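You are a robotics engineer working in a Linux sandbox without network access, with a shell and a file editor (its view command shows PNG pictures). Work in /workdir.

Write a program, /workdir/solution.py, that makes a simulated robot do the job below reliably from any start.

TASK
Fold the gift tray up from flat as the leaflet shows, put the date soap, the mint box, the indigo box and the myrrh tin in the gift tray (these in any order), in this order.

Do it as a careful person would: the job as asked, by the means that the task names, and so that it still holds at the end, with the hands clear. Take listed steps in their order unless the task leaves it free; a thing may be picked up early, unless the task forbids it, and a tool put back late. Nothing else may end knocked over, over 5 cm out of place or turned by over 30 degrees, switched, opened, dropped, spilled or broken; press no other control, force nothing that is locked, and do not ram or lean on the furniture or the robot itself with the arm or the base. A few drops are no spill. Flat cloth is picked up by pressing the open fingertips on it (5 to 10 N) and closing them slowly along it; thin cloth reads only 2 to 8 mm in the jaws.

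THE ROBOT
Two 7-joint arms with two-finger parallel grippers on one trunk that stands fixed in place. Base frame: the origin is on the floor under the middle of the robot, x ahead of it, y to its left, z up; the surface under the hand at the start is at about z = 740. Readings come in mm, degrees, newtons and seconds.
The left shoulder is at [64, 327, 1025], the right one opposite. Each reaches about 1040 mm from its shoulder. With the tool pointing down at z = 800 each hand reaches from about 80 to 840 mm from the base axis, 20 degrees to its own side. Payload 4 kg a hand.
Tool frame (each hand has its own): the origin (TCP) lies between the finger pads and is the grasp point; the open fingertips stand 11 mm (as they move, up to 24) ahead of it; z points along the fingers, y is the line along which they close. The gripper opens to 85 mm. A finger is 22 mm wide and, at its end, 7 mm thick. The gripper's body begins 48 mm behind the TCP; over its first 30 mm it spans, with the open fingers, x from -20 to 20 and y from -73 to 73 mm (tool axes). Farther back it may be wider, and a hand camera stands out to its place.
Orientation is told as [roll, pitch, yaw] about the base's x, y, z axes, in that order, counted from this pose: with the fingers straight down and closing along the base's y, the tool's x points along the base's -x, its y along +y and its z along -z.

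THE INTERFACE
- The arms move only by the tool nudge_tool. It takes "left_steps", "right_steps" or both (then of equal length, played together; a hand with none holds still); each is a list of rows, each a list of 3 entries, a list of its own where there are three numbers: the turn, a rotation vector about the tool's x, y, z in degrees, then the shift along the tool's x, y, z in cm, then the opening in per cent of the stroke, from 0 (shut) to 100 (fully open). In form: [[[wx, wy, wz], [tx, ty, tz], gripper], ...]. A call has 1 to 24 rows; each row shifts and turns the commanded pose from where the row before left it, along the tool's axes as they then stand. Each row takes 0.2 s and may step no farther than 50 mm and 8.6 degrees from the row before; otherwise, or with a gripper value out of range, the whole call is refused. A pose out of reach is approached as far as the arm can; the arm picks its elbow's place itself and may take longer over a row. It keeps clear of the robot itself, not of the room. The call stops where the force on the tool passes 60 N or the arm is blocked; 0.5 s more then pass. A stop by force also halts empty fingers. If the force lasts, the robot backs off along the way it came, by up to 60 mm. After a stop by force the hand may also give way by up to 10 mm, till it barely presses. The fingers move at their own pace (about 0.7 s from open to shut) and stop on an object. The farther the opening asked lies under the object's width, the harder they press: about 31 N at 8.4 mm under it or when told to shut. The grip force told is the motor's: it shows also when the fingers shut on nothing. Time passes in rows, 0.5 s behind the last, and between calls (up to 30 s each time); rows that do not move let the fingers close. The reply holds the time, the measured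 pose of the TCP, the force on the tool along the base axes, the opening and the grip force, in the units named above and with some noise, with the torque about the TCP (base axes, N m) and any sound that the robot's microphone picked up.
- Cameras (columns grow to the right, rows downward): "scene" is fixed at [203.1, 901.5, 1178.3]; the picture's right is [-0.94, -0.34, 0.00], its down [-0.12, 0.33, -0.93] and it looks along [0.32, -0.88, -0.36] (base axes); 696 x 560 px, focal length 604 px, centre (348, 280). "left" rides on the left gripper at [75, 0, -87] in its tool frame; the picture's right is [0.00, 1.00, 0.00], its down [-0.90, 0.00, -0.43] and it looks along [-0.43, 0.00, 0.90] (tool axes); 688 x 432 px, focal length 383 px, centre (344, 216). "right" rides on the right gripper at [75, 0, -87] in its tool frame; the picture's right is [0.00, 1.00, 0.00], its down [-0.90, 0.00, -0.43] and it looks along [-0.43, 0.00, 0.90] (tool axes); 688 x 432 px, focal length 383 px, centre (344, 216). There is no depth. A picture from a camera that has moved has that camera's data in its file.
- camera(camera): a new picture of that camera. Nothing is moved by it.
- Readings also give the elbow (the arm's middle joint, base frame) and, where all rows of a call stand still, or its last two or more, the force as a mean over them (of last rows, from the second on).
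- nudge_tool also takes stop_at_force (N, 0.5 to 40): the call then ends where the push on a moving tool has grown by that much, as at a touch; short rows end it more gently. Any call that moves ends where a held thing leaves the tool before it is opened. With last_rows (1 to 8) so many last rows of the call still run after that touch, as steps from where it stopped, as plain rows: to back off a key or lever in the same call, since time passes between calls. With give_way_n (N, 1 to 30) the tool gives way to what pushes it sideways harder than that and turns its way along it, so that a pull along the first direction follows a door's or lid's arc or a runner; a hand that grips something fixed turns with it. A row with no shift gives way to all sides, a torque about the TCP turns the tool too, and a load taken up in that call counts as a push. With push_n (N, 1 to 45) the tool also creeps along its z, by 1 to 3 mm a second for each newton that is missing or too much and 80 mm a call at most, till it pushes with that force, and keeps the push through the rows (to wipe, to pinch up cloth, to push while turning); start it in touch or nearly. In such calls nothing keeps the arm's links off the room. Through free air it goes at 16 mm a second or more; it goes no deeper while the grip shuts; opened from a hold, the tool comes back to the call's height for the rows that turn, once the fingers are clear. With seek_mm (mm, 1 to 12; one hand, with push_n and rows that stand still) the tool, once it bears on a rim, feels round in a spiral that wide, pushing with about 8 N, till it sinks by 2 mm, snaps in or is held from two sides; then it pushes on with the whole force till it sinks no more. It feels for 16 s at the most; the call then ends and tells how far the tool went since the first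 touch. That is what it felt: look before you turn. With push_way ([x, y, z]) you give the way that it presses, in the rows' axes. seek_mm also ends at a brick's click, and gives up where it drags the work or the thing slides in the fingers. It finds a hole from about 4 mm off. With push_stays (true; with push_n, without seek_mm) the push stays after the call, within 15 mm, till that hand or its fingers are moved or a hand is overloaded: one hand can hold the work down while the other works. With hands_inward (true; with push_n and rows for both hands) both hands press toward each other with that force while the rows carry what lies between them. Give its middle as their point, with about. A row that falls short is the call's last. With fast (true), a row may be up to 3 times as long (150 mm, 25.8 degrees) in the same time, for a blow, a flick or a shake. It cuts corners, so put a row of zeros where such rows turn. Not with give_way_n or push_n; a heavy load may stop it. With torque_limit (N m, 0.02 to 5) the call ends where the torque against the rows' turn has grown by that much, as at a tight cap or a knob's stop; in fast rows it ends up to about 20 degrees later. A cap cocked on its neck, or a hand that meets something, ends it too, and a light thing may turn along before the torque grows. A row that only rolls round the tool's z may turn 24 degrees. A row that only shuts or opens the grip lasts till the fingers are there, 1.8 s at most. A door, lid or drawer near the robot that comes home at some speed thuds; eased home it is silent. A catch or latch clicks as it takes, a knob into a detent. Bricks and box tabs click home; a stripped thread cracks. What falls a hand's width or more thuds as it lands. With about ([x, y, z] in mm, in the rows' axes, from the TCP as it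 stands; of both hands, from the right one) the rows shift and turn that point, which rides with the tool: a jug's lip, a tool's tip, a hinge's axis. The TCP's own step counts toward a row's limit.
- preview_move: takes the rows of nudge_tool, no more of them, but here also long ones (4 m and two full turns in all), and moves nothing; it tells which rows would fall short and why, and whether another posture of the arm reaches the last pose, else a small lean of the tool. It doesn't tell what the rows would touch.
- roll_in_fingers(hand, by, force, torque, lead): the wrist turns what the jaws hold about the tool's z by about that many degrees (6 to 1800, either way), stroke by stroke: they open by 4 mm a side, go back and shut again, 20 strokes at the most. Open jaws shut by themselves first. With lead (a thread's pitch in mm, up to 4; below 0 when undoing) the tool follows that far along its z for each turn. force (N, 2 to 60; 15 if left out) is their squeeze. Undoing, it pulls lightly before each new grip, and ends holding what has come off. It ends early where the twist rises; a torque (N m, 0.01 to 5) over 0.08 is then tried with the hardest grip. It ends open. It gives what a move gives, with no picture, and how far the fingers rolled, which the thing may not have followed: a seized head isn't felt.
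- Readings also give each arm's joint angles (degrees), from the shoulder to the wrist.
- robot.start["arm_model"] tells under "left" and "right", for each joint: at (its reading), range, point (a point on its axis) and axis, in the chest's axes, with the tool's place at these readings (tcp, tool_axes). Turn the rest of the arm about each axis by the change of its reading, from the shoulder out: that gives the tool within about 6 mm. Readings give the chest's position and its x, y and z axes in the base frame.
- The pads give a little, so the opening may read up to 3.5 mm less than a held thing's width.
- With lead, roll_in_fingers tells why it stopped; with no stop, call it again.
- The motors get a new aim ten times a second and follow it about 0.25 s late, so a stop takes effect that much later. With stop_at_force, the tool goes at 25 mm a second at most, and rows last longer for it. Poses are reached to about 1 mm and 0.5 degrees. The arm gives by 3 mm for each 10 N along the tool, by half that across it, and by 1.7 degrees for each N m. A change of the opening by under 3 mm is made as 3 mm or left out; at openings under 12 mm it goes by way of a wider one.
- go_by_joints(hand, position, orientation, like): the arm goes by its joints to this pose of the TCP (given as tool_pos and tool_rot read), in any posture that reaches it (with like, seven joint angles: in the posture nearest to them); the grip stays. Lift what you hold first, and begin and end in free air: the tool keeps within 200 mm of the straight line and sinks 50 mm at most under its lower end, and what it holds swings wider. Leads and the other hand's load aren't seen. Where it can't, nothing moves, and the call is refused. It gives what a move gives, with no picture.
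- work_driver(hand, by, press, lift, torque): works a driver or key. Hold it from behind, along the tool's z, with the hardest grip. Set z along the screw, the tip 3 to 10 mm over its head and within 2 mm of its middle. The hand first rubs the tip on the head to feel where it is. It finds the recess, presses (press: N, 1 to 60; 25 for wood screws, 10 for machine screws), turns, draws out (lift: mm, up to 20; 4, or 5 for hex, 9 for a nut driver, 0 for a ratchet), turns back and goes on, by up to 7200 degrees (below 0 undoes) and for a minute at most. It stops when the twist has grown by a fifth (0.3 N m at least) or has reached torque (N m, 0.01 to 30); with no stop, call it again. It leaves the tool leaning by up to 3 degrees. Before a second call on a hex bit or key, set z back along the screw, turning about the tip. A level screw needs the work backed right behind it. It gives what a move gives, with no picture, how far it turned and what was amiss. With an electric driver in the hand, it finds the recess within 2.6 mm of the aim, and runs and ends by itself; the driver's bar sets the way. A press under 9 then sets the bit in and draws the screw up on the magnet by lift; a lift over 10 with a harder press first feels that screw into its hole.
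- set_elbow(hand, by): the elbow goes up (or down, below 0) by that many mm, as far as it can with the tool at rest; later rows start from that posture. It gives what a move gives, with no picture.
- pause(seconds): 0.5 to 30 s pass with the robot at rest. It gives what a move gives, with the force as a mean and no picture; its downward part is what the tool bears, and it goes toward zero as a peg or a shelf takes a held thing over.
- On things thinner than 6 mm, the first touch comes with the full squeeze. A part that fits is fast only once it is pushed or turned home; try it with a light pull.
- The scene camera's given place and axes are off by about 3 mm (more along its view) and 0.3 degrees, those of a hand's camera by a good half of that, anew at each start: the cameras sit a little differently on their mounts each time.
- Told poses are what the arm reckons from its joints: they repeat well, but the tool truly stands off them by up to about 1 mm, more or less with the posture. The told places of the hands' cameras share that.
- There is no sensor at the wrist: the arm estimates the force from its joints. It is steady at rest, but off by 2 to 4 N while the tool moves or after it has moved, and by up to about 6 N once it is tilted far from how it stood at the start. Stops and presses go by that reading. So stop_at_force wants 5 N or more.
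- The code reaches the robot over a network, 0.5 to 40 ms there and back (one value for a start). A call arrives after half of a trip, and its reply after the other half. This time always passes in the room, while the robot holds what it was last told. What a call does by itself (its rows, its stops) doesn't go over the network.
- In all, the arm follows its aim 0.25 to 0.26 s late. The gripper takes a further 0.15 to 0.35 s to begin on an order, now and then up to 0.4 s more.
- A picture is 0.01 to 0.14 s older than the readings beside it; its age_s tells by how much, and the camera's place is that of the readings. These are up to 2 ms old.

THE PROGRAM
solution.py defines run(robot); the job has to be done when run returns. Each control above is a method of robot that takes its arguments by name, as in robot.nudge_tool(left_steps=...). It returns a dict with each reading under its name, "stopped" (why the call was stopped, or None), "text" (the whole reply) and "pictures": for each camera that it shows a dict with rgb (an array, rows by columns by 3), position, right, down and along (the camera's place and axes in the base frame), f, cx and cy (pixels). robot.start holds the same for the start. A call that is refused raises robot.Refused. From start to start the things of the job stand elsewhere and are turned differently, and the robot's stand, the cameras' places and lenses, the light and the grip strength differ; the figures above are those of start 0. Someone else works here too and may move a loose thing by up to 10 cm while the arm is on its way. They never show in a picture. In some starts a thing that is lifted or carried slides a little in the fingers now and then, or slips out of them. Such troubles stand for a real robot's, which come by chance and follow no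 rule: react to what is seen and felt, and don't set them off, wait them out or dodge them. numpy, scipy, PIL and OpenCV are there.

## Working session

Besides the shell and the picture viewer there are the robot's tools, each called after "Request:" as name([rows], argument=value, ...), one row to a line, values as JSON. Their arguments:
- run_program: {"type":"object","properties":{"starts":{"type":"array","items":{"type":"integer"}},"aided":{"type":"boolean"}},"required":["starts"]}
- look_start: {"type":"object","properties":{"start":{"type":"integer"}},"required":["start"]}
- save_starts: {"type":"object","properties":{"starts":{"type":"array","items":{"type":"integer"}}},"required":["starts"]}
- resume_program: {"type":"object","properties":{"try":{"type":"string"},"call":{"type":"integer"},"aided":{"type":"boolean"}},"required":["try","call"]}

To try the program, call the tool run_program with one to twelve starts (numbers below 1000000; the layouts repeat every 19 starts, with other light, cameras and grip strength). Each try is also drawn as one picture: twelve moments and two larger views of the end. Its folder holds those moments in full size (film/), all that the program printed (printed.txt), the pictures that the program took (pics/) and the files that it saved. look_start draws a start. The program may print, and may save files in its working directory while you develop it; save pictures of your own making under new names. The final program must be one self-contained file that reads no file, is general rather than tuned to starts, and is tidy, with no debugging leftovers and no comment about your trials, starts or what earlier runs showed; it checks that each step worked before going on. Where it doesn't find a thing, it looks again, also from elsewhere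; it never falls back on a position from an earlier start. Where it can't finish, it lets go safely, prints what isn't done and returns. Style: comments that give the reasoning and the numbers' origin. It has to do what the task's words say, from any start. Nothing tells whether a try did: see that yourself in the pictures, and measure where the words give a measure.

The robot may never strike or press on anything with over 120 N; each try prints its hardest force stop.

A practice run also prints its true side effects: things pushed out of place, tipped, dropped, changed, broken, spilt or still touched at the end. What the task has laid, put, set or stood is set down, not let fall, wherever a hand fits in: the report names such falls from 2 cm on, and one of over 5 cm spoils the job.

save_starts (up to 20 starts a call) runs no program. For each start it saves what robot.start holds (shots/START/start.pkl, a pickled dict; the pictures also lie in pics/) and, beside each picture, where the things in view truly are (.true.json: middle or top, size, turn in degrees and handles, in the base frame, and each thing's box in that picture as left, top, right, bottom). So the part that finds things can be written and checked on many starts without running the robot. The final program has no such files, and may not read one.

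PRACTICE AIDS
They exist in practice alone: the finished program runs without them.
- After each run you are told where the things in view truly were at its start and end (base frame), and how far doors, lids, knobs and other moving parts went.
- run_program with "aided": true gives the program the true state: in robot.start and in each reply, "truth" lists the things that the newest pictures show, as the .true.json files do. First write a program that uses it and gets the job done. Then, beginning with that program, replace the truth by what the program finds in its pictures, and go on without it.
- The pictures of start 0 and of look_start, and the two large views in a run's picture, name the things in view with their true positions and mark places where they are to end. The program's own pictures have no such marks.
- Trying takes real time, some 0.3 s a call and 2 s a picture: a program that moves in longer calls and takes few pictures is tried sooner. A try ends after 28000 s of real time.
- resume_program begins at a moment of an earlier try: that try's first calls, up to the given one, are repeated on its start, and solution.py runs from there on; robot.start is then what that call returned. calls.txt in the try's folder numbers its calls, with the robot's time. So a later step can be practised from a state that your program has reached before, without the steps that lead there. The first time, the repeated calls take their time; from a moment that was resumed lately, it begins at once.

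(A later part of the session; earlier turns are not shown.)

Request:
run_program(starts=[76,77,78,79,80,81,82,83,87,90])

```text
start 76: the program ran to its end; ended at 868 s after 499 calls; force stops 0; side effects: none; picture: runs/055_start76/film.png
truly, at the start (base frame, mm): gift tray middle [586.0, 111.0, 741.0], turned -82.0 degrees; date soap middle [629.0, 391.0, 757.0], turned 117.0 degrees; gift tray inside top [590.0, 111.0, 742.0], turned -82.0 degrees; mint box middle [400.0, 361.0, 762.0], turned -174.0 degrees; indigo box middle [532.0, -167.0, 755.0], turned 102.0 degrees; myrrh tin middle [519.0, -281.0, 756.0], turned -143.0 degrees; gift tray right inner wall middle [612.0, -76.0, 741.0], turned to 0.0 degrees (shut 90.0, open 0.0); gift tray right front ear middle [515.0, -33.0, 741.0], turned to 0.0 degrees (shut 90.0, open 0.0); gift tray right wall top middle [608.0, -48.0, 741.0], turned to 0.0 degrees (shut 90.0, open 0.0); gift tray right outer wall middle [604.0, -20.0, 741.0], turned to 0.0 degrees (shut 90.0, open 0.0); gift tray left front ear middle [478.0, 230.0, 741.0], turned to 0.0 degrees (shut 90.0, open 0.0); gift tray left inner wall middle [560.0, 297.0, 741.0], turned to 0.0 degrees (shut 90.0, open 0.0); gift tray left wall top middle [564.0, 270.0, 741.0], turned to 0.0 degrees (shut 90.0, open 0.0); gift tray left outer wall middle [568.0, 241.0, 741.0], turned to 0.0 degrees (shut 90.0, open 0.0); gift tray right back ear middle [694.0, -8.0, 741.0], turned to 0.0 degrees (shut 90.0, open 0.0); gift tray front wall middle [495.0, 98.0, 741.0], turned to 0.0 degrees (shut 90.0, open 0.0)
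truly, at the end (base frame, mm): gift tray middle [458.0, 3.0, 741.0], turned -87.0 degrees; date soap middle [487.0, 47.0, 759.0], turned 93.0 degrees; gift tray inside top [462.0, 3.0, 742.0], turned -87.0 degrees; mint box middle [424.0, 44.0, 764.0], turned -177.0 degrees; indigo box middle [491.0, -37.0, 757.0], turned 93.0 degrees; myrrh tin middle [429.0, -41.0, 758.0], turned -142.0 degrees; gift tray left wall top middle [452.0, 106.0, 793.0], turned to 88.4 degrees (shut 90.0, open 0.0); gift tray right wall top middle [464.0, -101.0, 793.0], turned to 88.7 degrees (shut 90.0, open 0.0); gift tray left front ear middle [415.0, 104.0, 766.0], turned to 89.6 degrees (shut 90.0, open 0.0); gift tray right front ear middle [427.0, -103.0, 766.0], turned to 89.6 degrees (shut 90.0, open 0.0); gift tray left outer wall middle [452.0, 109.0, 767.0], turned to 89.5 degrees (shut 90.0, open 0.0); gift tray left inner wall middle [452.0, 103.0, 768.0], turned to 90.8 degrees (shut 90.0, open 0.0); gift tray right outer wall middle [464.0, -103.0, 767.0], turned to 89.5 degrees (shut 90.0, open 0.0); gift tray right inner wall middle [464.0, -98.0, 768.0], turned to 90.5 degrees (shut 90.0, open 0.0); gift tray left back ear middle [489.0, 108.0, 766.0], turned to 89.6 degrees (shut 90.0, open 0.0)
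truly, parts that move: gift tray right inner wall turns from 90 (shut) to 0 (open) degrees: 0 at the start, 0 to 105.2 on the way, 90.5 at the end; gift tray right front ear turns from 90 (shut) to 0 (open) degrees: 0 at the start, -36.6 to 153.2 on the way, 89.6 at the end; gift tray right wall top turns from 90 (shut) to 0 (open) degrees: 0 at the start, 0 to 103.3 on the way, 88.7 at the end; gift tray right outer wall turns from 90 (shut) to 0 (open) degrees: 0 at the start, 0 to 90.5 on the way, 89.5 at the end; gift tray left front ear turns from 90 (shut) to 0 (open) degrees: 0 at the start, -36.6 to 145.7 on the way, 89.6 at the end; gift tray left inner wall turns from 90 (shut) to 0 (open) degrees: 0 at the start, -0.3 to 105.2 on the way, 90.8 at the end; gift tray left wall top turns from 90 (shut) to 0 (open) degrees: 0 at the start, 0 to 104.1 on the way, 88.4 at the end; gift tray left outer wall turns from 90 (shut) to 0 (open) degrees: 0 at the start, 0 to 90.5 on the way, 89.5 at the end
pack the myrrh tin: the myrrh tin is not between the fingers
The tray is folded and packed.

start 77: the program ran to its end; ended at 833 s after 494 calls; force stops 0; side effects: none; picture: runs/055_start77/film.png
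truly, at the start (base frame, mm): gift tray middle [373.0, 31.0, 741.0], turned -78.0 degrees; date soap middle [495.0, 301.0, 757.0], turned 108.0 degrees; gift tray inside top [377.0, 32.0, 742.0], turned -78.0 degrees; mint box middle [299.0, 323.0, 762.0], turned 166.0 degrees; indigo box middle [648.0, -259.0, 755.0], turned 151.0 degrees; myrrh tin middle [354.0, -259.0, 756.0], turned 127.0 degrees; gift tray right back ear middle [490.0, -79.0, 741.0], turned to 0.0 degrees (shut 90.0, open 0.0); gift tray right inner wall middle [414.0, -153.0, 741.0], turned to 0.0 degrees (shut 90.0, open 0.0); gift tray right wall top middle [408.0, -125.0, 741.0], turned to 0.0 degrees (shut 90.0, open 0.0); gift tray right outer wall middle [402.0, -98.0, 741.0], turned to 0.0 degrees (shut 90.0, open 0.0); gift tray left back ear middle [433.0, 180.0, 741.0], turned to 0.0 degrees (shut 90.0, open 0.0); gift tray left inner wall middle [333.0, 215.0, 741.0], turned to 0.0 degrees (shut 90.0, open 0.0); gift tray back wall middle [463.0, 51.0, 741.0], turned to 0.0 degrees (shut 90.0, open 0.0); gift tray left wall top middle [339.0, 188.0, 741.0], turned to 0.0 degrees (shut 90.0, open 0.0); gift tray left outer wall middle [345.0, 160.0, 741.0], turned to 0.0 degrees (shut 90.0, open 0.0); gift tray right front ear middle [313.0, -118.0, 741.0], turned to 0.0 degrees (shut 90.0, open 0.0)
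truly, at the end (base frame, mm): gift tray middle [389.0, -2.0, 741.0], turned -91.0 degrees; date soap middle [421.0, 39.0, 759.0], turned 90.0 degrees; gift tray inside top [393.0, -2.0, 742.0], turned -91.0 degrees; mint box middle [360.0, 40.0, 764.0], turned 180.0 degrees; indigo box middle [420.0, -45.0, 757.0], turned 180.0 degrees; myrrh tin middle [356.0, -45.0, 758.0], turned 127.0 degrees; gift tray right wall top middle [388.0, -106.0, 793.0], turned to 89.0 degrees (shut 90.0, open 0.0); gift tray left wall top middle [390.0, 102.0, 793.0], turned to 87.6 degrees (shut 90.0, open 0.0); gift tray right outer wall middle [388.0, -108.0, 767.0], turned to 89.5 degrees (shut 90.0, open 0.0); gift tray left outer wall middle [390.0, 104.0, 767.0], turned to 89.5 degrees (shut 90.0, open 0.0); gift tray right inner wall middle [388.0, -103.0, 768.0], turned to 90.2 degrees (shut 90.0, open 0.0); gift tray left inner wall middle [390.0, 99.0, 768.0], turned to 91.6 degrees (shut 90.0, open 0.0); gift tray right front ear middle [351.0, -105.0, 766.0], turned to 89.6 degrees (shut 90.0, open 0.0); gift tray left front ear middle [353.0, 102.0, 766.0], turned to 89.6 degrees (shut 90.0, open 0.0); gift tray left back ear middle [427.0, 101.0, 766.0], turned to 89.6 degrees (shut 90.0, open 0.0)
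truly, parts that move: gift tray right back ear turns from 90 (shut) to 0 (open) degrees: 0 at the start, -25.8 to 142.8 on the way, 89.6 at the end; gift tray right inner wall turns from 90 (shut) to 0 (open) degrees: 0 at the start, -0.4 to 96.7 on the way, 90.2 at the end; gift tray right wall top turns from 90 (shut) to 0 (open) degrees: 0 at the start, -0.2 to 102.9 on the way, 89 at the end; gift tray right outer wall turns from 90 (shut) to 0 (open) degrees: 0 at the start, 0 to 90.6 on the way, 89.5 at the end; gift tray left back ear turns from 90 (shut) to 0 (open) degrees: 0 at the start, -25.8 to 143.4 on the way, 89.6 at the end; gift tray left inner wall turns from 90 (shut) to 0 (open) degrees: 0 at the start, -0.3 to 100.3 on the way, 91.6 at the end; gift tray back wall turns from 90 (shut) to 0 (open) degrees: 0 at the start, 0 to 148.2 on the way, 89.4 at the end; gift tray left wall top turns from 90 (shut) to 0 (open) degrees: 0 at the start, 0 to 103.8 on the way, 87.6 at the end
pack the indigo box: the right hand was stopped: stopped in row 6 (right hand): the held thing left the tool; the commanded pose is now the measured one
The tray is folded and packed.

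start 78: the program ran to its end; ended at 816 s after 478 calls; force stops 0; side effects: none; picture: runs/055_start78/film.png
truly, at the start (base frame, mm): gift tray middle [436.0, -44.0, 741.0], turned -78.0 degrees; date soap middle [612.0, 182.0, 757.0], turned -16.0 degrees; gift tray inside top [439.0, -43.0, 742.0], turned -78.0 degrees; mint box middle [420.0, 326.0, 762.0], turned -138.0 degrees; indigo box middle [607.0, -305.0, 755.0], turned -81.0 degrees; myrrh tin middle [362.0, -323.0, 756.0], turned 36.0 degrees; gift tray right inner wall middle [476.0, -227.0, 741.0], turned to 0.0 degrees (shut 90.0, open 0.0); gift tray right wall top middle [470.0, -200.0, 741.0], turned to 0.0 degrees (shut 90.0, open 0.0); gift tray right outer wall middle [464.0, -172.0, 741.0], turned to 0.0 degrees (shut 90.0, open 0.0); gift tray right back ear middle [552.0, -154.0, 741.0], turned to 0.0 degrees (shut 90.0, open 0.0); gift tray right front ear middle [376.0, -193.0, 741.0], turned to 0.0 degrees (shut 90.0, open 0.0); gift tray left back ear middle [495.0, 106.0, 741.0], turned to 0.0 degrees (shut 90.0, open 0.0); gift tray left inner wall middle [395.0, 140.0, 741.0], turned to 0.0 degrees (shut 90.0, open 0.0); gift tray left wall top middle [401.0, 113.0, 741.0], turned to 0.0 degrees (shut 90.0, open 0.0); gift tray left outer wall middle [407.0, 85.0, 741.0], turned to 0.0 degrees (shut 90.0, open 0.0); gift tray back wall middle [525.0, -24.0, 741.0], turned to 0.0 degrees (shut 90.0, open 0.0)
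truly, at the end (base frame, mm): gift tray middle [391.0, -3.0, 741.0], turned -92.0 degrees; date soap middle [425.0, 37.0, 759.0], turned -2.0 degrees; gift tray inside top [395.0, -4.0, 742.0], turned -92.0 degrees; mint box middle [362.0, 39.0, 764.0], turned 177.0 degrees; indigo box middle [422.0, -47.0, 757.0], turned -92.0 degrees; myrrh tin middle [359.0, -44.0, 758.0], turned 34.0 degrees; gift tray right wall top middle [387.0, -107.0, 793.0], turned to 89.2 degrees (shut 90.0, open 0.0); gift tray left wall top middle [395.0, 100.0, 793.0], turned to 91.3 degrees (shut 90.0, open 0.0); gift tray right outer wall middle [387.0, -109.0, 767.0], turned to 89.5 degrees (shut 90.0, open 0.0); gift tray right inner wall middle [387.0, -104.0, 768.0], turned to 90.0 degrees (shut 90.0, open 0.0); gift tray left outer wall middle [396.0, 102.0, 767.0], turned to 89.5 degrees (shut 90.0, open 0.0); gift tray right front ear middle [350.0, -106.0, 766.0], turned to 89.6 degrees (shut 90.0, open 0.0); gift tray left front ear middle [358.0, 102.0, 766.0], turned to 89.6 degrees (shut 90.0, open 0.0); gift tray left inner wall middle [395.0, 98.0, 767.0], turned to 89.1 degrees (shut 90.0, open 0.0); gift tray left back ear middle [432.0, 99.0, 766.0], turned to 89.6 degrees (shut 90.0, open 0.0)
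truly, parts that move: gift tray right inner wall turns from 90 (shut) to 0 (open) degrees: 0 at the start, 0 to 99 on the way, 90 at the end; gift tray right wall top turns from 90 (shut) to 0 (open) degrees: 0 at the start, -0.2 to 103.1 on the way, 89.2 at the end; gift tray right outer wall turns from 90 (shut) to 0 (open) degrees: 0 at the start, -0.1 to 90.6 on the way, 89.5 at the end; gift tray right back ear turns from 90 (shut) to 0 (open) degrees: 0 at the start, -27.7 to 144 on the way, 89.6 at the end; gift tray right front ear turns from 90 (shut) to 0 (open) degrees: 0 at the start, -30.1 to 150.5 on the way, 89.6 at the end; gift tray left back ear turns from 90 (shut) to 0 (open) degrees: 0 at the start, -27.7 to 146 on the way, 89.6 at the end; gift tray left inner wall turns from 90 (shut) to 0 (open) degrees: 0 at the start, -0.1 to 105.9 on the way, 89.1 at the end; gift tray left wall top turns from 90 (shut) to 0 (open) degrees: 0 at the start, 0 to 103.9 on the way, 91.3 at the end
The tray is folded and packed.

start 79: the program ran to its end; ended at 883 s after 505 calls; force stops 0; side effects: none; picture: runs/055_start79/film.png
truly, at the start (base frame, mm): gift tray middle [436.0, -101.0, 741.0], turned 19.0 degrees; date soap middle [313.0, 128.0, 757.0], turned -146.0 degrees; gift tray inside top [435.0, -97.0, 742.0], turned 19.0 degrees; mint box middle [386.0, 263.0, 762.0], turned -117.0 degrees; indigo box middle [533.0, -268.0, 755.0], turned -57.0 degrees; myrrh tin middle [542.0, -422.0, 756.0], turned -140.0 degrees; gift tray front wall middle [467.0, -188.0, 741.0], turned to 0.0 degrees (shut 90.0, open 0.0); gift tray right front ear middle [592.0, -142.0, 741.0], turned to 0.0 degrees (shut 90.0, open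 0.0); gift tray left front ear middle [341.0, -230.0, 741.0], turned to 0.0 degrees (shut 90.0, open 0.0); gift tray right back ear middle [532.0, 29.0, 741.0], turned to 0.0 degrees (shut 90.0, open 0.0); gift tray back wall middle [406.0, -14.0, 741.0], turned to 0.0 degrees (shut 90.0, open 0.0); leaflet middle [769.0, -14.0, 873.0], turned -101.0 degrees; gift tray right wall top middle [588.0, -48.0, 741.0], turned to 0.0 degrees (shut 90.0, open 0.0); gift tray right inner wall middle [614.0, -38.0, 741.0], turned to 0.0 degrees (shut 90.0, open 0.0); gift tray right outer wall middle [561.0, -57.0, 741.0], turned to 0.0 degrees (shut 90.0, open 0.0); gift tray left outer wall middle [312.0, -144.0, 741.0], turned to 0.0 degrees (shut 90.0, open 0.0)
truly, at the end (base frame, mm): gift tray middle [389.0, 0.0, 741.0], turned 90.0 degrees; date soap middle [422.0, 42.0, 759.0], turned 180.0 degrees; gift tray inside top [385.0, 0.0, 742.0], turned 90.0 degrees; mint box middle [359.0, 43.0, 764.0], turned -89.0 degrees; indigo box middle [419.0, -42.0, 757.0], turned 0.0 degrees; myrrh tin middle [359.0, -42.0, 758.0], turned -140.0 degrees; gift tray right wall top middle [390.0, 104.0, 793.0], turned to 89.1 degrees (shut 90.0, open 0.0); gift tray left wall top middle [389.0, -103.0, 793.0], turned to 87.3 degrees (shut 90.0, open 0.0); gift tray right outer wall middle [390.0, 106.0, 767.0], turned to 89.5 degrees (shut 90.0, open 0.0); gift tray left outer wall middle [389.0, -106.0, 767.0], turned to 89.5 degrees (shut 90.0, open 0.0); gift tray right inner wall middle [390.0, 101.0, 768.0], turned to 90.1 degrees (shut 90.0, open 0.0); gift tray left inner wall middle [389.0, -100.0, 768.0], turned to 91.9 degrees (shut 90.0, open 0.0); gift tray right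 back ear middle [353.0, 104.0, 766.0], turned to 89.6 degrees (shut 90.0, open 0.0); gift tray left back ear middle [352.0, -103.0, 766.0], turned to 89.6 degrees (shut 90.0, open 0.0); gift tray right front ear middle [427.0, 104.0, 766.0], turned to 89.6 degrees (shut 90.0, open 0.0); gift tray left front ear middle [426.0, -103.0, 766.0], turned to 89.6 degrees (shut 90.0, open 0.0)
truly, parts that move: gift tray front wall turns from 90 (shut) to 0 (open) degrees: 0 at the start, 0 to 145.7 on the way, 89.4 at the end; gift tray right front ear turns from 90 (shut) to 0 (open) degrees: 0 at the start, -18.5 to 145.1 on the way, 89.6 at the end; gift tray left front ear turns from 90 (shut) to 0 (open) degrees: 0 at the start, -18.5 to 143.5 on the way, 89.6 at the end; gift tray right back ear turns from 90 (shut) to 0 (open) degrees: 0 at the start, -23.5 to 144.1 on the way, 89.6 at the end; gift tray back wall turns from 90 (shut) to 0 (open) degrees: 0 at the start, 0 to 147.4 on the way, 89.4 at the end; gift tray right wall top turns from 90 (shut) to 0 (open) degrees: 0 at the start, 0 to 103.8 on the way, 89.1 at the end; gift tray right inner wall turns from 90 (shut) to 0 (open) degrees: 0 at the start, 0 to 106.8 on the way, 90.1 at the end; gift tray right outer wall turns from 90 (shut) to 0 (open) degrees: 0 at the start, 0 to 90.5 on the way, 89.5 at the end
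The tray is folded and packed.

start 80: the program ran to its end; ended at 985 s after 607 calls; force stops 0; side effects: none; picture: runs/055_start80/film.png
truly, at the start (base frame, mm): gift tray middle [563.0, -37.0, 741.0], turned 99.0 degrees; date soap middle [416.0, 307.0, 757.0], turned -32.0 degrees; gift tray inside top [559.0, -37.0, 742.0], turned 99.0 degrees; mint box middle [628.0, 281.0, 762.0], turned -55.0 degrees; indigo box middle [722.0, -358.0, 755.0], turned -104.0 degrees; myrrh tin middle [749.0, -256.0, 756.0], turned 64.0 degrees; gift tray right inner wall middle [534.0, 149.0, 741.0], turned to 0.0 degrees (shut 90.0, open 0.0); gift tray right wall top middle [538.0, 122.0, 741.0], turned to 0.0 degrees (shut 90.0, open 0.0); gift tray right outer wall middle [543.0, 94.0, 741.0], turned to 0.0 degrees (shut 90.0, open 0.0); gift tray right back ear middle [453.0, 80.0, 741.0], turned to 0.0 degrees (shut 90.0, open 0.0); gift tray right front ear middle [632.0, 109.0, 741.0], turned to 0.0 degrees (shut 90.0, open 0.0); gift tray left back ear middle [495.0, -182.0, 741.0], turned to 0.0 degrees (shut 90.0, open 0.0); gift tray left inner wall middle [593.0, -223.0, 741.0], turned to 0.0 degrees (shut 90.0, open 0.0); gift tray left wall top middle [589.0, -195.0, 741.0], turned to 0.0 degrees (shut 90.0, open 0.0); gift tray left outer wall middle [584.0, -167.0, 741.0], turned to 0.0 degrees (shut 90.0, open 0.0); gift tray back wall middle [472.0, -51.0, 741.0], turned to 0.0 degrees (shut 90.0, open 0.0)
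truly, at the end (base frame, mm): gift tray middle [487.0, 14.0, 741.0], turned 98.0 degrees; date soap middle [513.0, 61.0, 759.0], turned -83.0 degrees; gift tray inside top [483.0, 14.0, 742.0], turned 98.0 degrees; mint box middle [452.0, 53.0, 764.0], turned -82.0 degrees; indigo box middle [524.0, -24.0, 757.0], turned -83.0 degrees; myrrh tin middle [464.0, -32.0, 758.0], turned 72.0 degrees; gift tray right wall top middle [474.0, 117.0, 793.0], turned to 88.1 degrees (shut 90.0, open 0.0); gift tray right back ear middle [437.0, 112.0, 766.0], turned to 89.6 degrees (shut 90.0, open 0.0); gift tray left wall top middle [501.0, -89.0, 793.0], turned to 88.4 degrees (shut 90.0, open 0.0); gift tray right outer wall middle [473.0, 119.0, 767.0], turned to 89.5 degrees (shut 90.0, open 0.0); gift tray right inner wall middle [474.0, 114.0, 768.0], turned to 91.1 degrees (shut 90.0, open 0.0); gift tray right front ear middle [510.0, 122.0, 766.0], turned to 89.6 degrees (shut 90.0, open 0.0); gift tray left back ear middle [464.0, -93.0, 766.0], turned to 89.6 degrees (shut 90.0, open 0.0)
truly, parts that move: gift tray right inner wall turns from 90 (shut) to 0 (open) degrees: 0 at the start, 0 to 99.7 on the way, 91.1 at the end; gift tray right wall top turns from 90 (shut) to 0 (open) degrees: 0 at the start, 0 to 103.9 on the way, 88.1 at the end; gift tray right outer wall turns from 90 (shut) to 0 (open) degrees: 0 at the start, 0 to 90.5 on the way, 89.5 at the end; gift tray right back ear turns from 90 (shut) to 0 (open) degrees: 0 at the start, -48.1 to 148.2 on the way, 89.6 at the end; gift tray right front ear turns from 90 (shut) to 0 (open) degrees: 0 at the start, -27.7 to 144.6 on the way, 89.6 at the end; gift tray left back ear turns from 90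 (shut) to 0 (open) degrees: 0 at the start, -48.1 to 150.8 on the way, 89.6 at the end; gift tray left inner wall turns from 90 (shut) to 0 (open) degrees: 0 at the start, -0.4 to 104.3 on the way, 90.8 at the end; gift tray left wall top turns from 90 (shut) to 0 (open) degrees: 0 at the start, -0.2 to 103.3 on the way, 88.4 at the end
pack the date soap: the left hand was stopped: stopped in row 7 (left hand): the held thing left the tool; the commanded pose is now the measured one
The tray is folded and packed.

start 81: the program ran to its end; ended at 890 s after 560 calls; force stops 0; side effects: none; picture: runs/055_start81/film.png
truly, at the start (base frame, mm): gift tray middle [439.0, -63.0, 741.0], turned 80.0 degrees; date soap middle [385.0, 323.0, 757.0], turned -172.0 degrees; gift tray inside top [435.0, -62.0, 742.0], turned 80.0 degrees; mint box middle [479.0, 262.0, 762.0], turned 107.0 degrees; indigo box middle [631.0, -201.0, 755.0], turned -6.0 degrees; myrrh tin middle [529.0, -480.0, 756.0], turned 58.0 degrees; gift tray right inner wall middle [472.0, 122.0, 741.0], turned to 0.0 degrees (shut 90.0, open 0.0); gift tray right wall top middle [467.0, 95.0, 741.0], turned to 0.0 degrees (shut 90.0, open 0.0); gift tray left front ear middle [504.0, -210.0, 741.0], turned to 0.0 degrees (shut 90.0, open 0.0); gift tray right outer wall middle [462.0, 67.0, 741.0], turned to 0.0 degrees (shut 90.0, open 0.0); gift tray right front ear middle [552.0, 51.0, 741.0], turned to 0.0 degrees (shut 90.0, open 0.0); gift tray left outer wall middle [415.0, -193.0, 741.0], turned to 0.0 degrees (shut 90.0, open 0.0); gift tray left wall top middle [410.0, -221.0, 741.0], turned to 0.0 degrees (shut 90.0, open 0.0); gift tray left inner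 wall middle [405.0, -248.0, 741.0], turned to 0.0 degrees (shut 90.0, open 0.0); gift tray right back ear middle [373.0, 84.0, 741.0], turned to 0.0 degrees (shut 90.0, open 0.0); gift tray front wall middle [529.0, -79.0, 741.0], turned to 0.0 degrees (shut 90.0, open 0.0)
truly, at the end (base frame, mm): gift tray middle [393.0, 18.0, 741.0], turned 96.0 degrees; date soap middle [421.0, 62.0, 759.0], turned -174.0 degrees; gift tray inside top [390.0, 18.0, 742.0], turned 96.0 degrees; mint box middle [359.0, 56.0, 764.0], turned 96.0 degrees; indigo box middle [428.0, -21.0, 757.0], turned 6.0 degrees; myrrh tin middle [367.0, -28.0, 758.0], turned 63.0 degrees; gift tray right wall top middle [383.0, 121.0, 793.0], turned to 88.7 degrees (shut 90.0, open 0.0); gift tray left wall top middle [404.0, -85.0, 793.0], turned to 88.6 degrees (shut 90.0, open 0.0); gift tray right outer wall middle [383.0, 124.0, 767.0], turned to 89.5 degrees (shut 90.0, open 0.0); gift tray right inner wall middle [383.0, 118.0, 768.0], turned to 90.5 degrees (shut 90.0, open 0.0); gift tray right front ear middle [420.0, 125.0, 766.0], turned to 89.6 degrees (shut 90.0, open 0.0); gift tray right back ear middle [346.0, 117.0, 766.0], turned to 89.6 degrees (shut 90.0, open 0.0); gift tray left back ear middle [367.0, -89.0, 766.0], turned to 89.6 degrees (shut 90.0, open 0.0); gift tray left outer wall middle [404.0, -88.0, 767.0], turned to 89.5 degrees (shut 90.0, open 0.0); gift tray left inner wall middle [404.0, -82.0, 768.0], turned to 90.6 degrees (shut 90.0, open 0.0)
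truly, parts that move: gift tray right inner wall turns from 90 (shut) to 0 (open) degrees: 0 at the start, -0.5 to 107.9 on the way, 90.5 at the end; gift tray right wall top turns from 90 (shut) to 0 (open) degrees: 0 at the start, 0 to 103.7 on the way, 88.7 at the end; gift tray left front ear turns from 90 (shut) to 0 (open) degrees: 0 at the start, -27.7 to 148.8 on the way, 89.6 at the end; gift tray right outer wall turns from 90 (shut) to 0 (open) degrees: 0 at the start, 0 to 90.5 on the way, 89.5 at the end; gift tray right front ear turns from 90 (shut) to 0 (open) degrees: 0 at the start, -27.7 to 147.2 on the way, 89.6 at the end; gift tray left outer wall turns from 90 (shut) to 0 (open) degrees: 0 at the start, 0 to 90.6 on the way, 89.5 at the end; gift tray left wall top turns from 90 (shut) to 0 (open) degrees: 0 at the start, 0 to 103.3 on the way, 88.6 at the end; gift tray left inner wall turns from 90 (shut) to 0 (open) degrees: 0 at the start, -0.2 to 101.2 on the way, 90.6 at the end
The tray is folded and packed.

start 82: the program ran to its end; ended at 949 s after 574 calls; force stops 0; side effects: none; picture: runs/055_start82/film.png
truly, at the start (base frame, mm): gift tray middle [562.0, -154.0, 741.0], turned 80.0 degrees; date soap middle [679.0, 201.0, 757.0], turned 60.0 degrees; gift tray inside top [558.0, -154.0, 742.0], turned 80.0 degrees; mint box middle [645.0, 119.0, 762.0], turned 132.0 degrees; indigo box middle [383.0, -508.0, 755.0], turned 126.0 degrees; myrrh tin middle [643.0, -554.0, 756.0], turned 68.0 degrees; gift tray right inner wall middle [596.0, 31.0, 741.0], turned to 0.0 degrees (shut 90.0, open 0.0); gift tray right wall top middle [591.0, 3.0, 741.0], turned to 0.0 degrees (shut 90.0, open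 0.0); gift tray right back ear middle [497.0, -8.0, 741.0], turned to 0.0 degrees (shut 90.0, open 0.0); gift tray right outer wall middle [586.0, -25.0, 741.0], turned to 0.0 degrees (shut 90.0, open 0.0); gift tray right front ear middle [675.0, -40.0, 741.0], turned to 0.0 degrees (shut 90.0, open 0.0); gift tray left inner wall middle [528.0, -340.0, 741.0], turned to 0.0 degrees (shut 90.0, open 0.0); gift tray left wall top middle [533.0, -312.0, 741.0], turned to 0.0 degrees (shut 90.0, open 0.0); gift tray left outer wall middle [538.0, -284.0, 741.0], turned to 0.0 degrees (shut 90.0, open 0.0); gift tray left back ear middle [449.0, -269.0, 741.0], turned to 0.0 degrees (shut 90.0, open 0.0); gift tray left front ear middle [627.0, -301.0, 741.0], turned to 0.0 degrees (shut 90.0, open 0.0)
truly, at the end (base frame, mm): gift tray middle [462.0, -8.0, 741.0], turned 87.0 degrees; date soap middle [495.0, 32.0, 759.0], turned -3.0 degrees; gift tray inside top [458.0, -8.0, 742.0], turned 87.0 degrees; mint box middle [434.0, 35.0, 764.0], turned 87.0 degrees; indigo box middle [490.0, -51.0, 757.0], turned 177.0 degrees; myrrh tin middle [429.0, -49.0, 758.0], turned 65.0 degrees; gift tray left wall top middle [456.0, -112.0, 793.0], turned to 88.6 degrees (shut 90.0, open 0.0); gift tray right wall top middle [468.0, 96.0, 793.0], turned to 88.5 degrees (shut 90.0, open 0.0); gift tray left back ear middle [419.0, -109.0, 766.0], turned to 89.6 degrees (shut 90.0, open 0.0); gift tray left outer wall middle [456.0, -114.0, 767.0], turned to 89.5 degrees (shut 90.0, open 0.0); gift tray left inner wall middle [457.0, -109.0, 768.0], turned to 90.6 degrees (shut 90.0, open 0.0); gift tray right back ear middle [431.0, 98.0, 766.0], turned to 89.6 degrees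 (shut 90.0, open 0.0); gift tray right outer wall middle [468.0, 98.0, 767.0], turned to 89.5 degrees (shut 90.0, open 0.0); gift tray right inner wall middle [468.0, 93.0, 768.0], turned to 90.7 degrees (shut 90.0, open 0.0)
truly, parts that move: gift tray right inner wall turns from 90 (shut) to 0 (open) degrees: 0 at the start, 0 to 105.4 on the way, 90.7 at the end; gift tray right wall top turns from 90 (shut) to 0 (open) degrees: 0 at the start, 0 to 104 on the way, 88.5 at the end; gift tray right back ear turns from 90 (shut) to 0 (open) degrees: 0 at the start, -42 to 147.2 on the way, 89.6 at the end; gift tray right outer wall turns from 90 (shut) to 0 (open) degrees: 0 at the start, 0 to 90.5 on the way, 89.5 at the end; gift tray right front ear turns from 90 (shut) to 0 (open) degrees: 0 at the start, -35.4 to 146.3 on the way, 89.6 at the end; gift tray left inner wall turns from 90 (shut) to 0 (open) degrees: 0 at the start, 0 to 105.9 on the way, 90.6 at the end; gift tray left wall top turns from 90 (shut) to 0 (open) degrees: 0 at the start, 0 to 103.5 on the way, 88.6 at the end; gift tray left outer wall turns from 90 (shut) to 0 (open) degrees: 0 at the start, 0 to 90.5 on the way, 89.5 at the end
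The tray is folded and packed.

start 83: the program ran to its end; ended at 957 s after 609 calls; force stops 0; side effects: none; picture: runs/055_start83/film.png
truly, at the start (base frame, mm): gift tray middle [585.0, -18.0, 741.0], turned -118.0 degrees; date soap middle [482.0, 251.0, 757.0], turned 158.0 degrees; gift tray inside top [588.0, -20.0, 742.0], turned -118.0 degrees; mint box middle [658.0, 224.0, 762.0], turned 104.0 degrees; indigo box middle [684.0, -411.0, 755.0], turned 62.0 degrees; myrrh tin middle [784.0, -265.0, 756.0], turned -113.0 degrees; gift tray right inner wall middle [495.0, -184.0, 741.0], turned to 0.0 degrees (shut 90.0, open 0.0); gift tray right wall top middle [508.0, -159.0, 741.0], turned to 0.0 degrees (shut 90.0, open 0.0); gift tray right outer wall middle [522.0, -134.0, 741.0], turned to 0.0 degrees (shut 90.0, open 0.0); gift tray right back ear middle [601.0, -178.0, 741.0], turned to 0.0 degrees (shut 90.0, open 0.0); gift tray left front ear middle [569.0, 142.0, 741.0], turned to 0.0 degrees (shut 90.0, open 0.0); gift tray front wall middle [504.0, 26.0, 741.0], turned to 0.0 degrees (shut 90.0, open 0.0); gift tray right front ear middle [442.0, -92.0, 741.0], turned to 0.0 degrees (shut 90.0, open 0.0); gift tray left outer wall middle [648.0, 98.0, 741.0], turned to 0.0 degrees (shut 90.0, open 0.0); gift tray left wall top middle [661.0, 123.0, 741.0], turned to 0.0 degrees (shut 90.0, open 0.0); gift tray left inner wall middle [675.0, 147.0, 741.0], turned to 0.0 degrees (shut 90.0, open 0.0)
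truly, at the end (base frame, mm): gift tray middle [467.0, -13.0, 741.0], turned -94.0 degrees; date soap middle [501.0, 26.0, 759.0], turned 176.0 degrees; gift tray inside top [471.0, -13.0, 742.0], turned -94.0 degrees; mint box middle [441.0, 32.0, 764.0], turned 86.0 degrees; indigo box middle [494.0, -56.0, 757.0], turned 85.0 degrees; myrrh tin middle [435.0, -53.0, 758.0], turned -117.0 degrees; gift tray right wall top middle [460.0, -116.0, 793.0], turned to 88.9 degrees (shut 90.0, open 0.0); gift tray left wall top middle [475.0, 91.0, 793.0], turned to 88.3 degrees (shut 90.0, open 0.0); gift tray right front ear middle [423.0, -114.0, 766.0], turned to 89.6 degrees (shut 90.0, open 0.0); gift tray right outer wall middle [460.0, -119.0, 767.0], turned to 89.5 degrees (shut 90.0, open 0.0); gift tray right inner wall middle [460.0, -113.0, 768.0], turned to 90.3 degrees (shut 90.0, open 0.0); gift tray left front ear middle [438.0, 93.0, 766.0], turned to 89.6 degrees (shut 90.0, open 0.0)
truly, parts that move: gift tray right inner wall turns from 90 (shut) to 0 (open) degrees: 0 at the start, -0.5 to 100.1 on the way, 90.3 at the end; gift tray right wall top turns from 90 (shut) to 0 (open) degrees: 0 at the start, 0 to 101.1 on the way, 88.9 at the end; gift tray right outer wall turns from 90 (shut) to 0 (open) degrees: 0 at the start, -0.1 to 91.2 on the way, 89.5 at the end; gift tray right back ear turns from 90 (shut) to 0 (open) degrees: 0 at the start, -27.7 to 137.3 on the way, 89.6 at the end; gift tray left front ear turns from 90 (shut) to 0 (open) degrees: 0 at the start, -41.8 to 146.7 on the way, 89.6 at the end; gift tray front wall turns from 90 (shut) to 0 (open) degrees: 0 at the start, 0 to 153 on the way, 89.3 at the end; gift tray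 right front ear turns from 90 (shut) to 0 (open) degrees: 0 at the start, -41.8 to 157 on the way, 89.6 at the end; gift tray left outer wall turns from 90 (shut) to 0 (open) degrees: 0 at the start, 0 to 90.4 on the way, 89.5 at the end
pack the date soap: the left hand met something at [485. 353. 787.]
The tray is folded and packed.

start 87: the program ran to its end; ended at 861 s after 503 calls; force stops 0; side effects: none; picture: runs/055_start87/film.png
truly, at the start (base frame, mm): gift tray middle [407.0, -12.0, 741.0], turned -54.0 degrees; date soap middle [484.0, 187.0, 757.0], turned 24.0 degrees; gift tray inside top [410.0, -10.0, 742.0], turned -54.0 degrees; mint box middle [287.0, 224.0, 762.0], turned -169.0 degrees; indigo box middle [508.0, -349.0, 755.0], turned -129.0 degrees; myrrh tin middle [296.0, -398.0, 756.0], turned 124.0 degrees; gift tray back wall middle [481.0, 42.0, 741.0], turned to 0.0 degrees (shut 90.0, open 0.0); gift tray left back ear middle [401.0, 148.0, 741.0], turned to 0.0 degrees (shut 90.0, open 0.0); leaflet middle [686.0, 67.0, 873.0], turned -82.0 degrees; gift tray left outer wall middle [329.0, 94.0, 741.0], turned to 0.0 degrees (shut 90.0, open 0.0); gift tray left wall top middle [312.0, 117.0, 741.0], turned to 0.0 degrees (shut 90.0, open 0.0); gift tray left inner wall middle [295.0, 139.0, 741.0], turned to 0.0 degrees (shut 90.0, open 0.0); gift tray right back ear middle [558.0, -66.0, 741.0], turned to 0.0 degrees (shut 90.0, open 0.0); gift tray front wall middle [333.0, -67.0, 741.0], turned to 0.0 degrees (shut 90.0, open 0.0); gift tray right front ear middle [412.0, -173.0, 741.0], turned to 0.0 degrees (shut 90.0, open 0.0); gift tray left front ear middle [255.0, 41.0, 741.0], turned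 to 0.0 degrees (shut 90.0, open 0.0)
truly, at the end (base frame, mm): gift tray middle [390.0, -4.0, 741.0], turned -91.0 degrees; date soap middle [422.0, 37.0, 759.0], turned -1.0 degrees; gift tray inside top [394.0, -5.0, 742.0], turned -91.0 degrees; mint box middle [360.0, 38.0, 764.0], turned 179.0 degrees; indigo box middle [421.0, -47.0, 757.0], turned -91.0 degrees; myrrh tin middle [358.0, -47.0, 758.0], turned 123.0 degrees; gift tray right wall top middle [388.0, -108.0, 793.0], turned to 88.7 degrees (shut 90.0, open 0.0); gift tray left wall top middle [392.0, 99.0, 793.0], turned to 88.4 degrees (shut 90.0, open 0.0); gift tray right outer wall middle [388.0, -110.0, 767.0], turned to 89.5 degrees (shut 90.0, open 0.0); gift tray right inner wall middle [388.0, -105.0, 768.0], turned to 90.5 degrees (shut 90.0, open 0.0); gift tray left outer wall middle [392.0, 102.0, 767.0], turned to 89.5 degrees (shut 90.0, open 0.0); gift tray right front ear middle [351.0, -107.0, 766.0], turned to 89.6 degrees (shut 90.0, open 0.0); gift tray left inner wall middle [392.0, 96.0, 768.0], turned to 90.8 degrees (shut 90.0, open 0.0); gift tray left front ear middle [355.0, 100.0, 766.0], turned to 89.6 degrees (shut 90.0, open 0.0); gift tray left back ear middle [429.0, 98.0, 766.0], turned to 89.6 degrees (shut 90.0, open 0.0)
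truly, parts that move: gift tray back wall turns from 90 (shut) to 0 (open) degrees: 0 at the start, 0 to 149.7 on the way, 89.4 at the end; gift tray left back ear turns from 90 (shut) to 0 (open) degrees: 0 at the start, -27.7 to 146.3 on the way, 89.6 at the end; gift tray left outer wall turns from 90 (shut) to 0 (open) degrees: 0 at the start, 0 to 90.5 on the way, 89.5 at the end; gift tray left wall top turns from 90 (shut) to 0 (open) degrees: 0 at the start, 0 to 103.7 on the way, 88.4 at the end; gift tray left inner wall turns from 90 (shut) to 0 (open) degrees: 0 at the start, -0.3 to 95.7 on the way, 90.8 at the end; gift tray right back ear turns from 90 (shut) to 0 (open) degrees: 0 at the start, -27.7 to 147.1 on the way, 89.6 at the end; gift tray front wall turns from 90 (shut) to 0 (open) degrees: 0 at the start, 0 to 147.4 on the way, 89.4 at the end; gift tray right front ear turns from 90 (shut) to 0 (open) degrees: 0 at the start, -23.7 to 147.6 on the way, 89.6 at the end
pack the indigo box: the right hand was stopped: stopped in row 3 (right hand): the held thing left the tool; the commanded pose is now the measured one
The tray is folded and packed.

start 90: the program ran to its end; ended at 839 s after 494 calls; force stops 0; side effects: none; picture: runs/055_start90/film.png
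truly, at the start (base frame, mm): gift tray middle [389.0, -177.0, 741.0], turned 60.0 degrees; date soap middle [389.0, 197.0, 757.0], turned 119.0 degrees; gift tray inside top [385.0, -175.0, 742.0], turned 60.0 degrees; mint box middle [482.0, 103.0, 762.0], turned 14.0 degrees; indigo box middle [378.0, -464.0, 755.0], turned 152.0 degrees; myrrh tin middle [464.0, -384.0, 756.0], turned -18.0 degrees; leaflet middle [676.0, -187.0, 873.0], turned -104.0 degrees; gift tray left front ear middle [399.0, -337.0, 741.0], turned to 0.0 degrees (shut 90.0, open 0.0); gift tray right inner wall middle [484.0, -15.0, 741.0], turned to 0.0 degrees (shut 90.0, open 0.0); gift tray right wall top middle [470.0, -39.0, 741.0], turned to 0.0 degrees (shut 90.0, open 0.0); gift tray right front ear middle [534.0, -109.0, 741.0], turned to 0.0 degrees (shut 90.0, open 0.0); gift tray right outer wall middle [456.0, -63.0, 741.0], turned to 0.0 degrees (shut 90.0, open 0.0); gift tray left outer wall middle [322.0, -291.0, 741.0], turned to 0.0 degrees (shut 90.0, open 0.0); gift tray left wall top middle [307.0, -315.0, 741.0], turned to 0.0 degrees (shut 90.0, open 0.0); gift tray front wall middle [468.0, -224.0, 741.0], turned to 0.0 degrees (shut 90.0, open 0.0); gift tray left inner wall middle [293.0, -339.0, 741.0], turned to 0.0 degrees (shut 90.0, open 0.0)
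truly, at the end (base frame, mm): gift tray middle [390.0, -16.0, 741.0], turned 86.0 degrees; date soap middle [424.0, 25.0, 759.0], turned 86.0 degrees; gift tray inside top [386.0, -16.0, 742.0], turned 86.0 degrees; mint box middle [362.0, 28.0, 764.0], turned -4.0 degrees; indigo box middle [418.0, -60.0, 757.0], turned 177.0 degrees; myrrh tin middle [358.0, -57.0, 758.0], turned -21.0 degrees; gift tray left wall top middle [384.0, -120.0, 793.0], turned to 88.4 degrees (shut 90.0, open 0.0); gift tray right wall top middle [397.0, 87.0, 793.0], turned to 88.7 degrees (shut 90.0, open 0.0); gift tray left outer wall middle [383.0, -122.0, 767.0], turned to 89.5 degrees (shut 90.0, open 0.0); gift tray left inner wall middle [384.0, -117.0, 768.0], turned to 90.8 degrees (shut 90.0, open 0.0); gift tray left front ear middle [421.0, -122.0, 766.0], turned to 89.6 degrees (shut 90.0, open 0.0); gift tray left back ear middle [347.0, -117.0, 766.0], turned to 89.6 degrees (shut 90.0, open 0.0); gift tray right outer wall middle [397.0, 89.0, 767.0], turned to 89.5 degrees (shut 90.0, open 0.0); gift tray right back ear middle [360.0, 89.0, 766.0], turned to 89.6 degrees (shut 90.0, open 0.0); gift tray right inner wall middle [397.0, 84.0, 768.0], turned to 90.5 degrees (shut 90.0, open 0.0); gift tray right front ear middle [434.0, 84.0, 766.0], turned to 89.6 degrees (shut 90.0, open 0.0)
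truly, parts that move: gift tray left front ear turns from 90 (shut) to 0 (open) degrees: 0 at the start, -20 to 141.2 on the way, 89.6 at the end; gift tray right inner wall turns from 90 (shut) to 0 (open) degrees: 0 at the start, -0.1 to 103.4 on the way, 90.5 at the end; gift tray right wall top turns from 90 (shut) to 0 (open) degrees: 0 at the start, 0 to 103.9 on the way, 88.7 at the end; gift tray right front ear turns from 90 (shut) to 0 (open) degrees: 0 at the start, -20 to 144.2 on the way, 89.6 at the end; gift tray right outer wall turns from 90 (shut) to 0 (open) degrees: 0 at the start, 0 to 90.5 on the way, 89.5 at the end; gift tray left outer wall turns from 90 (shut) to 0 (open) degrees: 0 at the start, -0.1 to 90.5 on the way, 89.5 at the end; gift tray left wall top turns from 90 (shut) to 0 (open) degrees: 0 at the start, -0.3 to 103.3 on the way, 88.4 at the end; gift tray front wall turns from 90 (shut) to 0 (open) degrees: 0 at the start, 0 to 146.2 on the way, 89.3 at the end
pack the mint box: the left hand met something at [458. 348. 800.]
The tray is folded and packed.
```

```bash
cd /workdir && cat > /tmp/s.py <<'E'
import numpy as np,cv2,glob,sys
from PIL import Image
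ims=[]
for d in sorted(glob.glob(f'runs/{sys.argv[1]}_start*')):
    f=sorted(glob.glob(d+'/pics/*.png'),key=lambda f:int(f.split('/')[-1].split('_')[0]))[-1]
    im=cv2.resize(np.array(Image.open(f).convert('RGB').crop((150,60,540,320))),(270,180),interpolation=cv2.INTER_AREA); cv2.putText(im,d[-2:],(3,14),0,0.5,(255,255,0),1); ims.append(im)
while len(ims)%5: ims.append(ims[0]*0)
Image.fromarray(np.vstack([np.hstack(ims[i:i+5]) for i in range(0,len(ims),5)])).save('/tmp/a.png')
E
python /tmp/s.py 055
```

```text
(no output)
```

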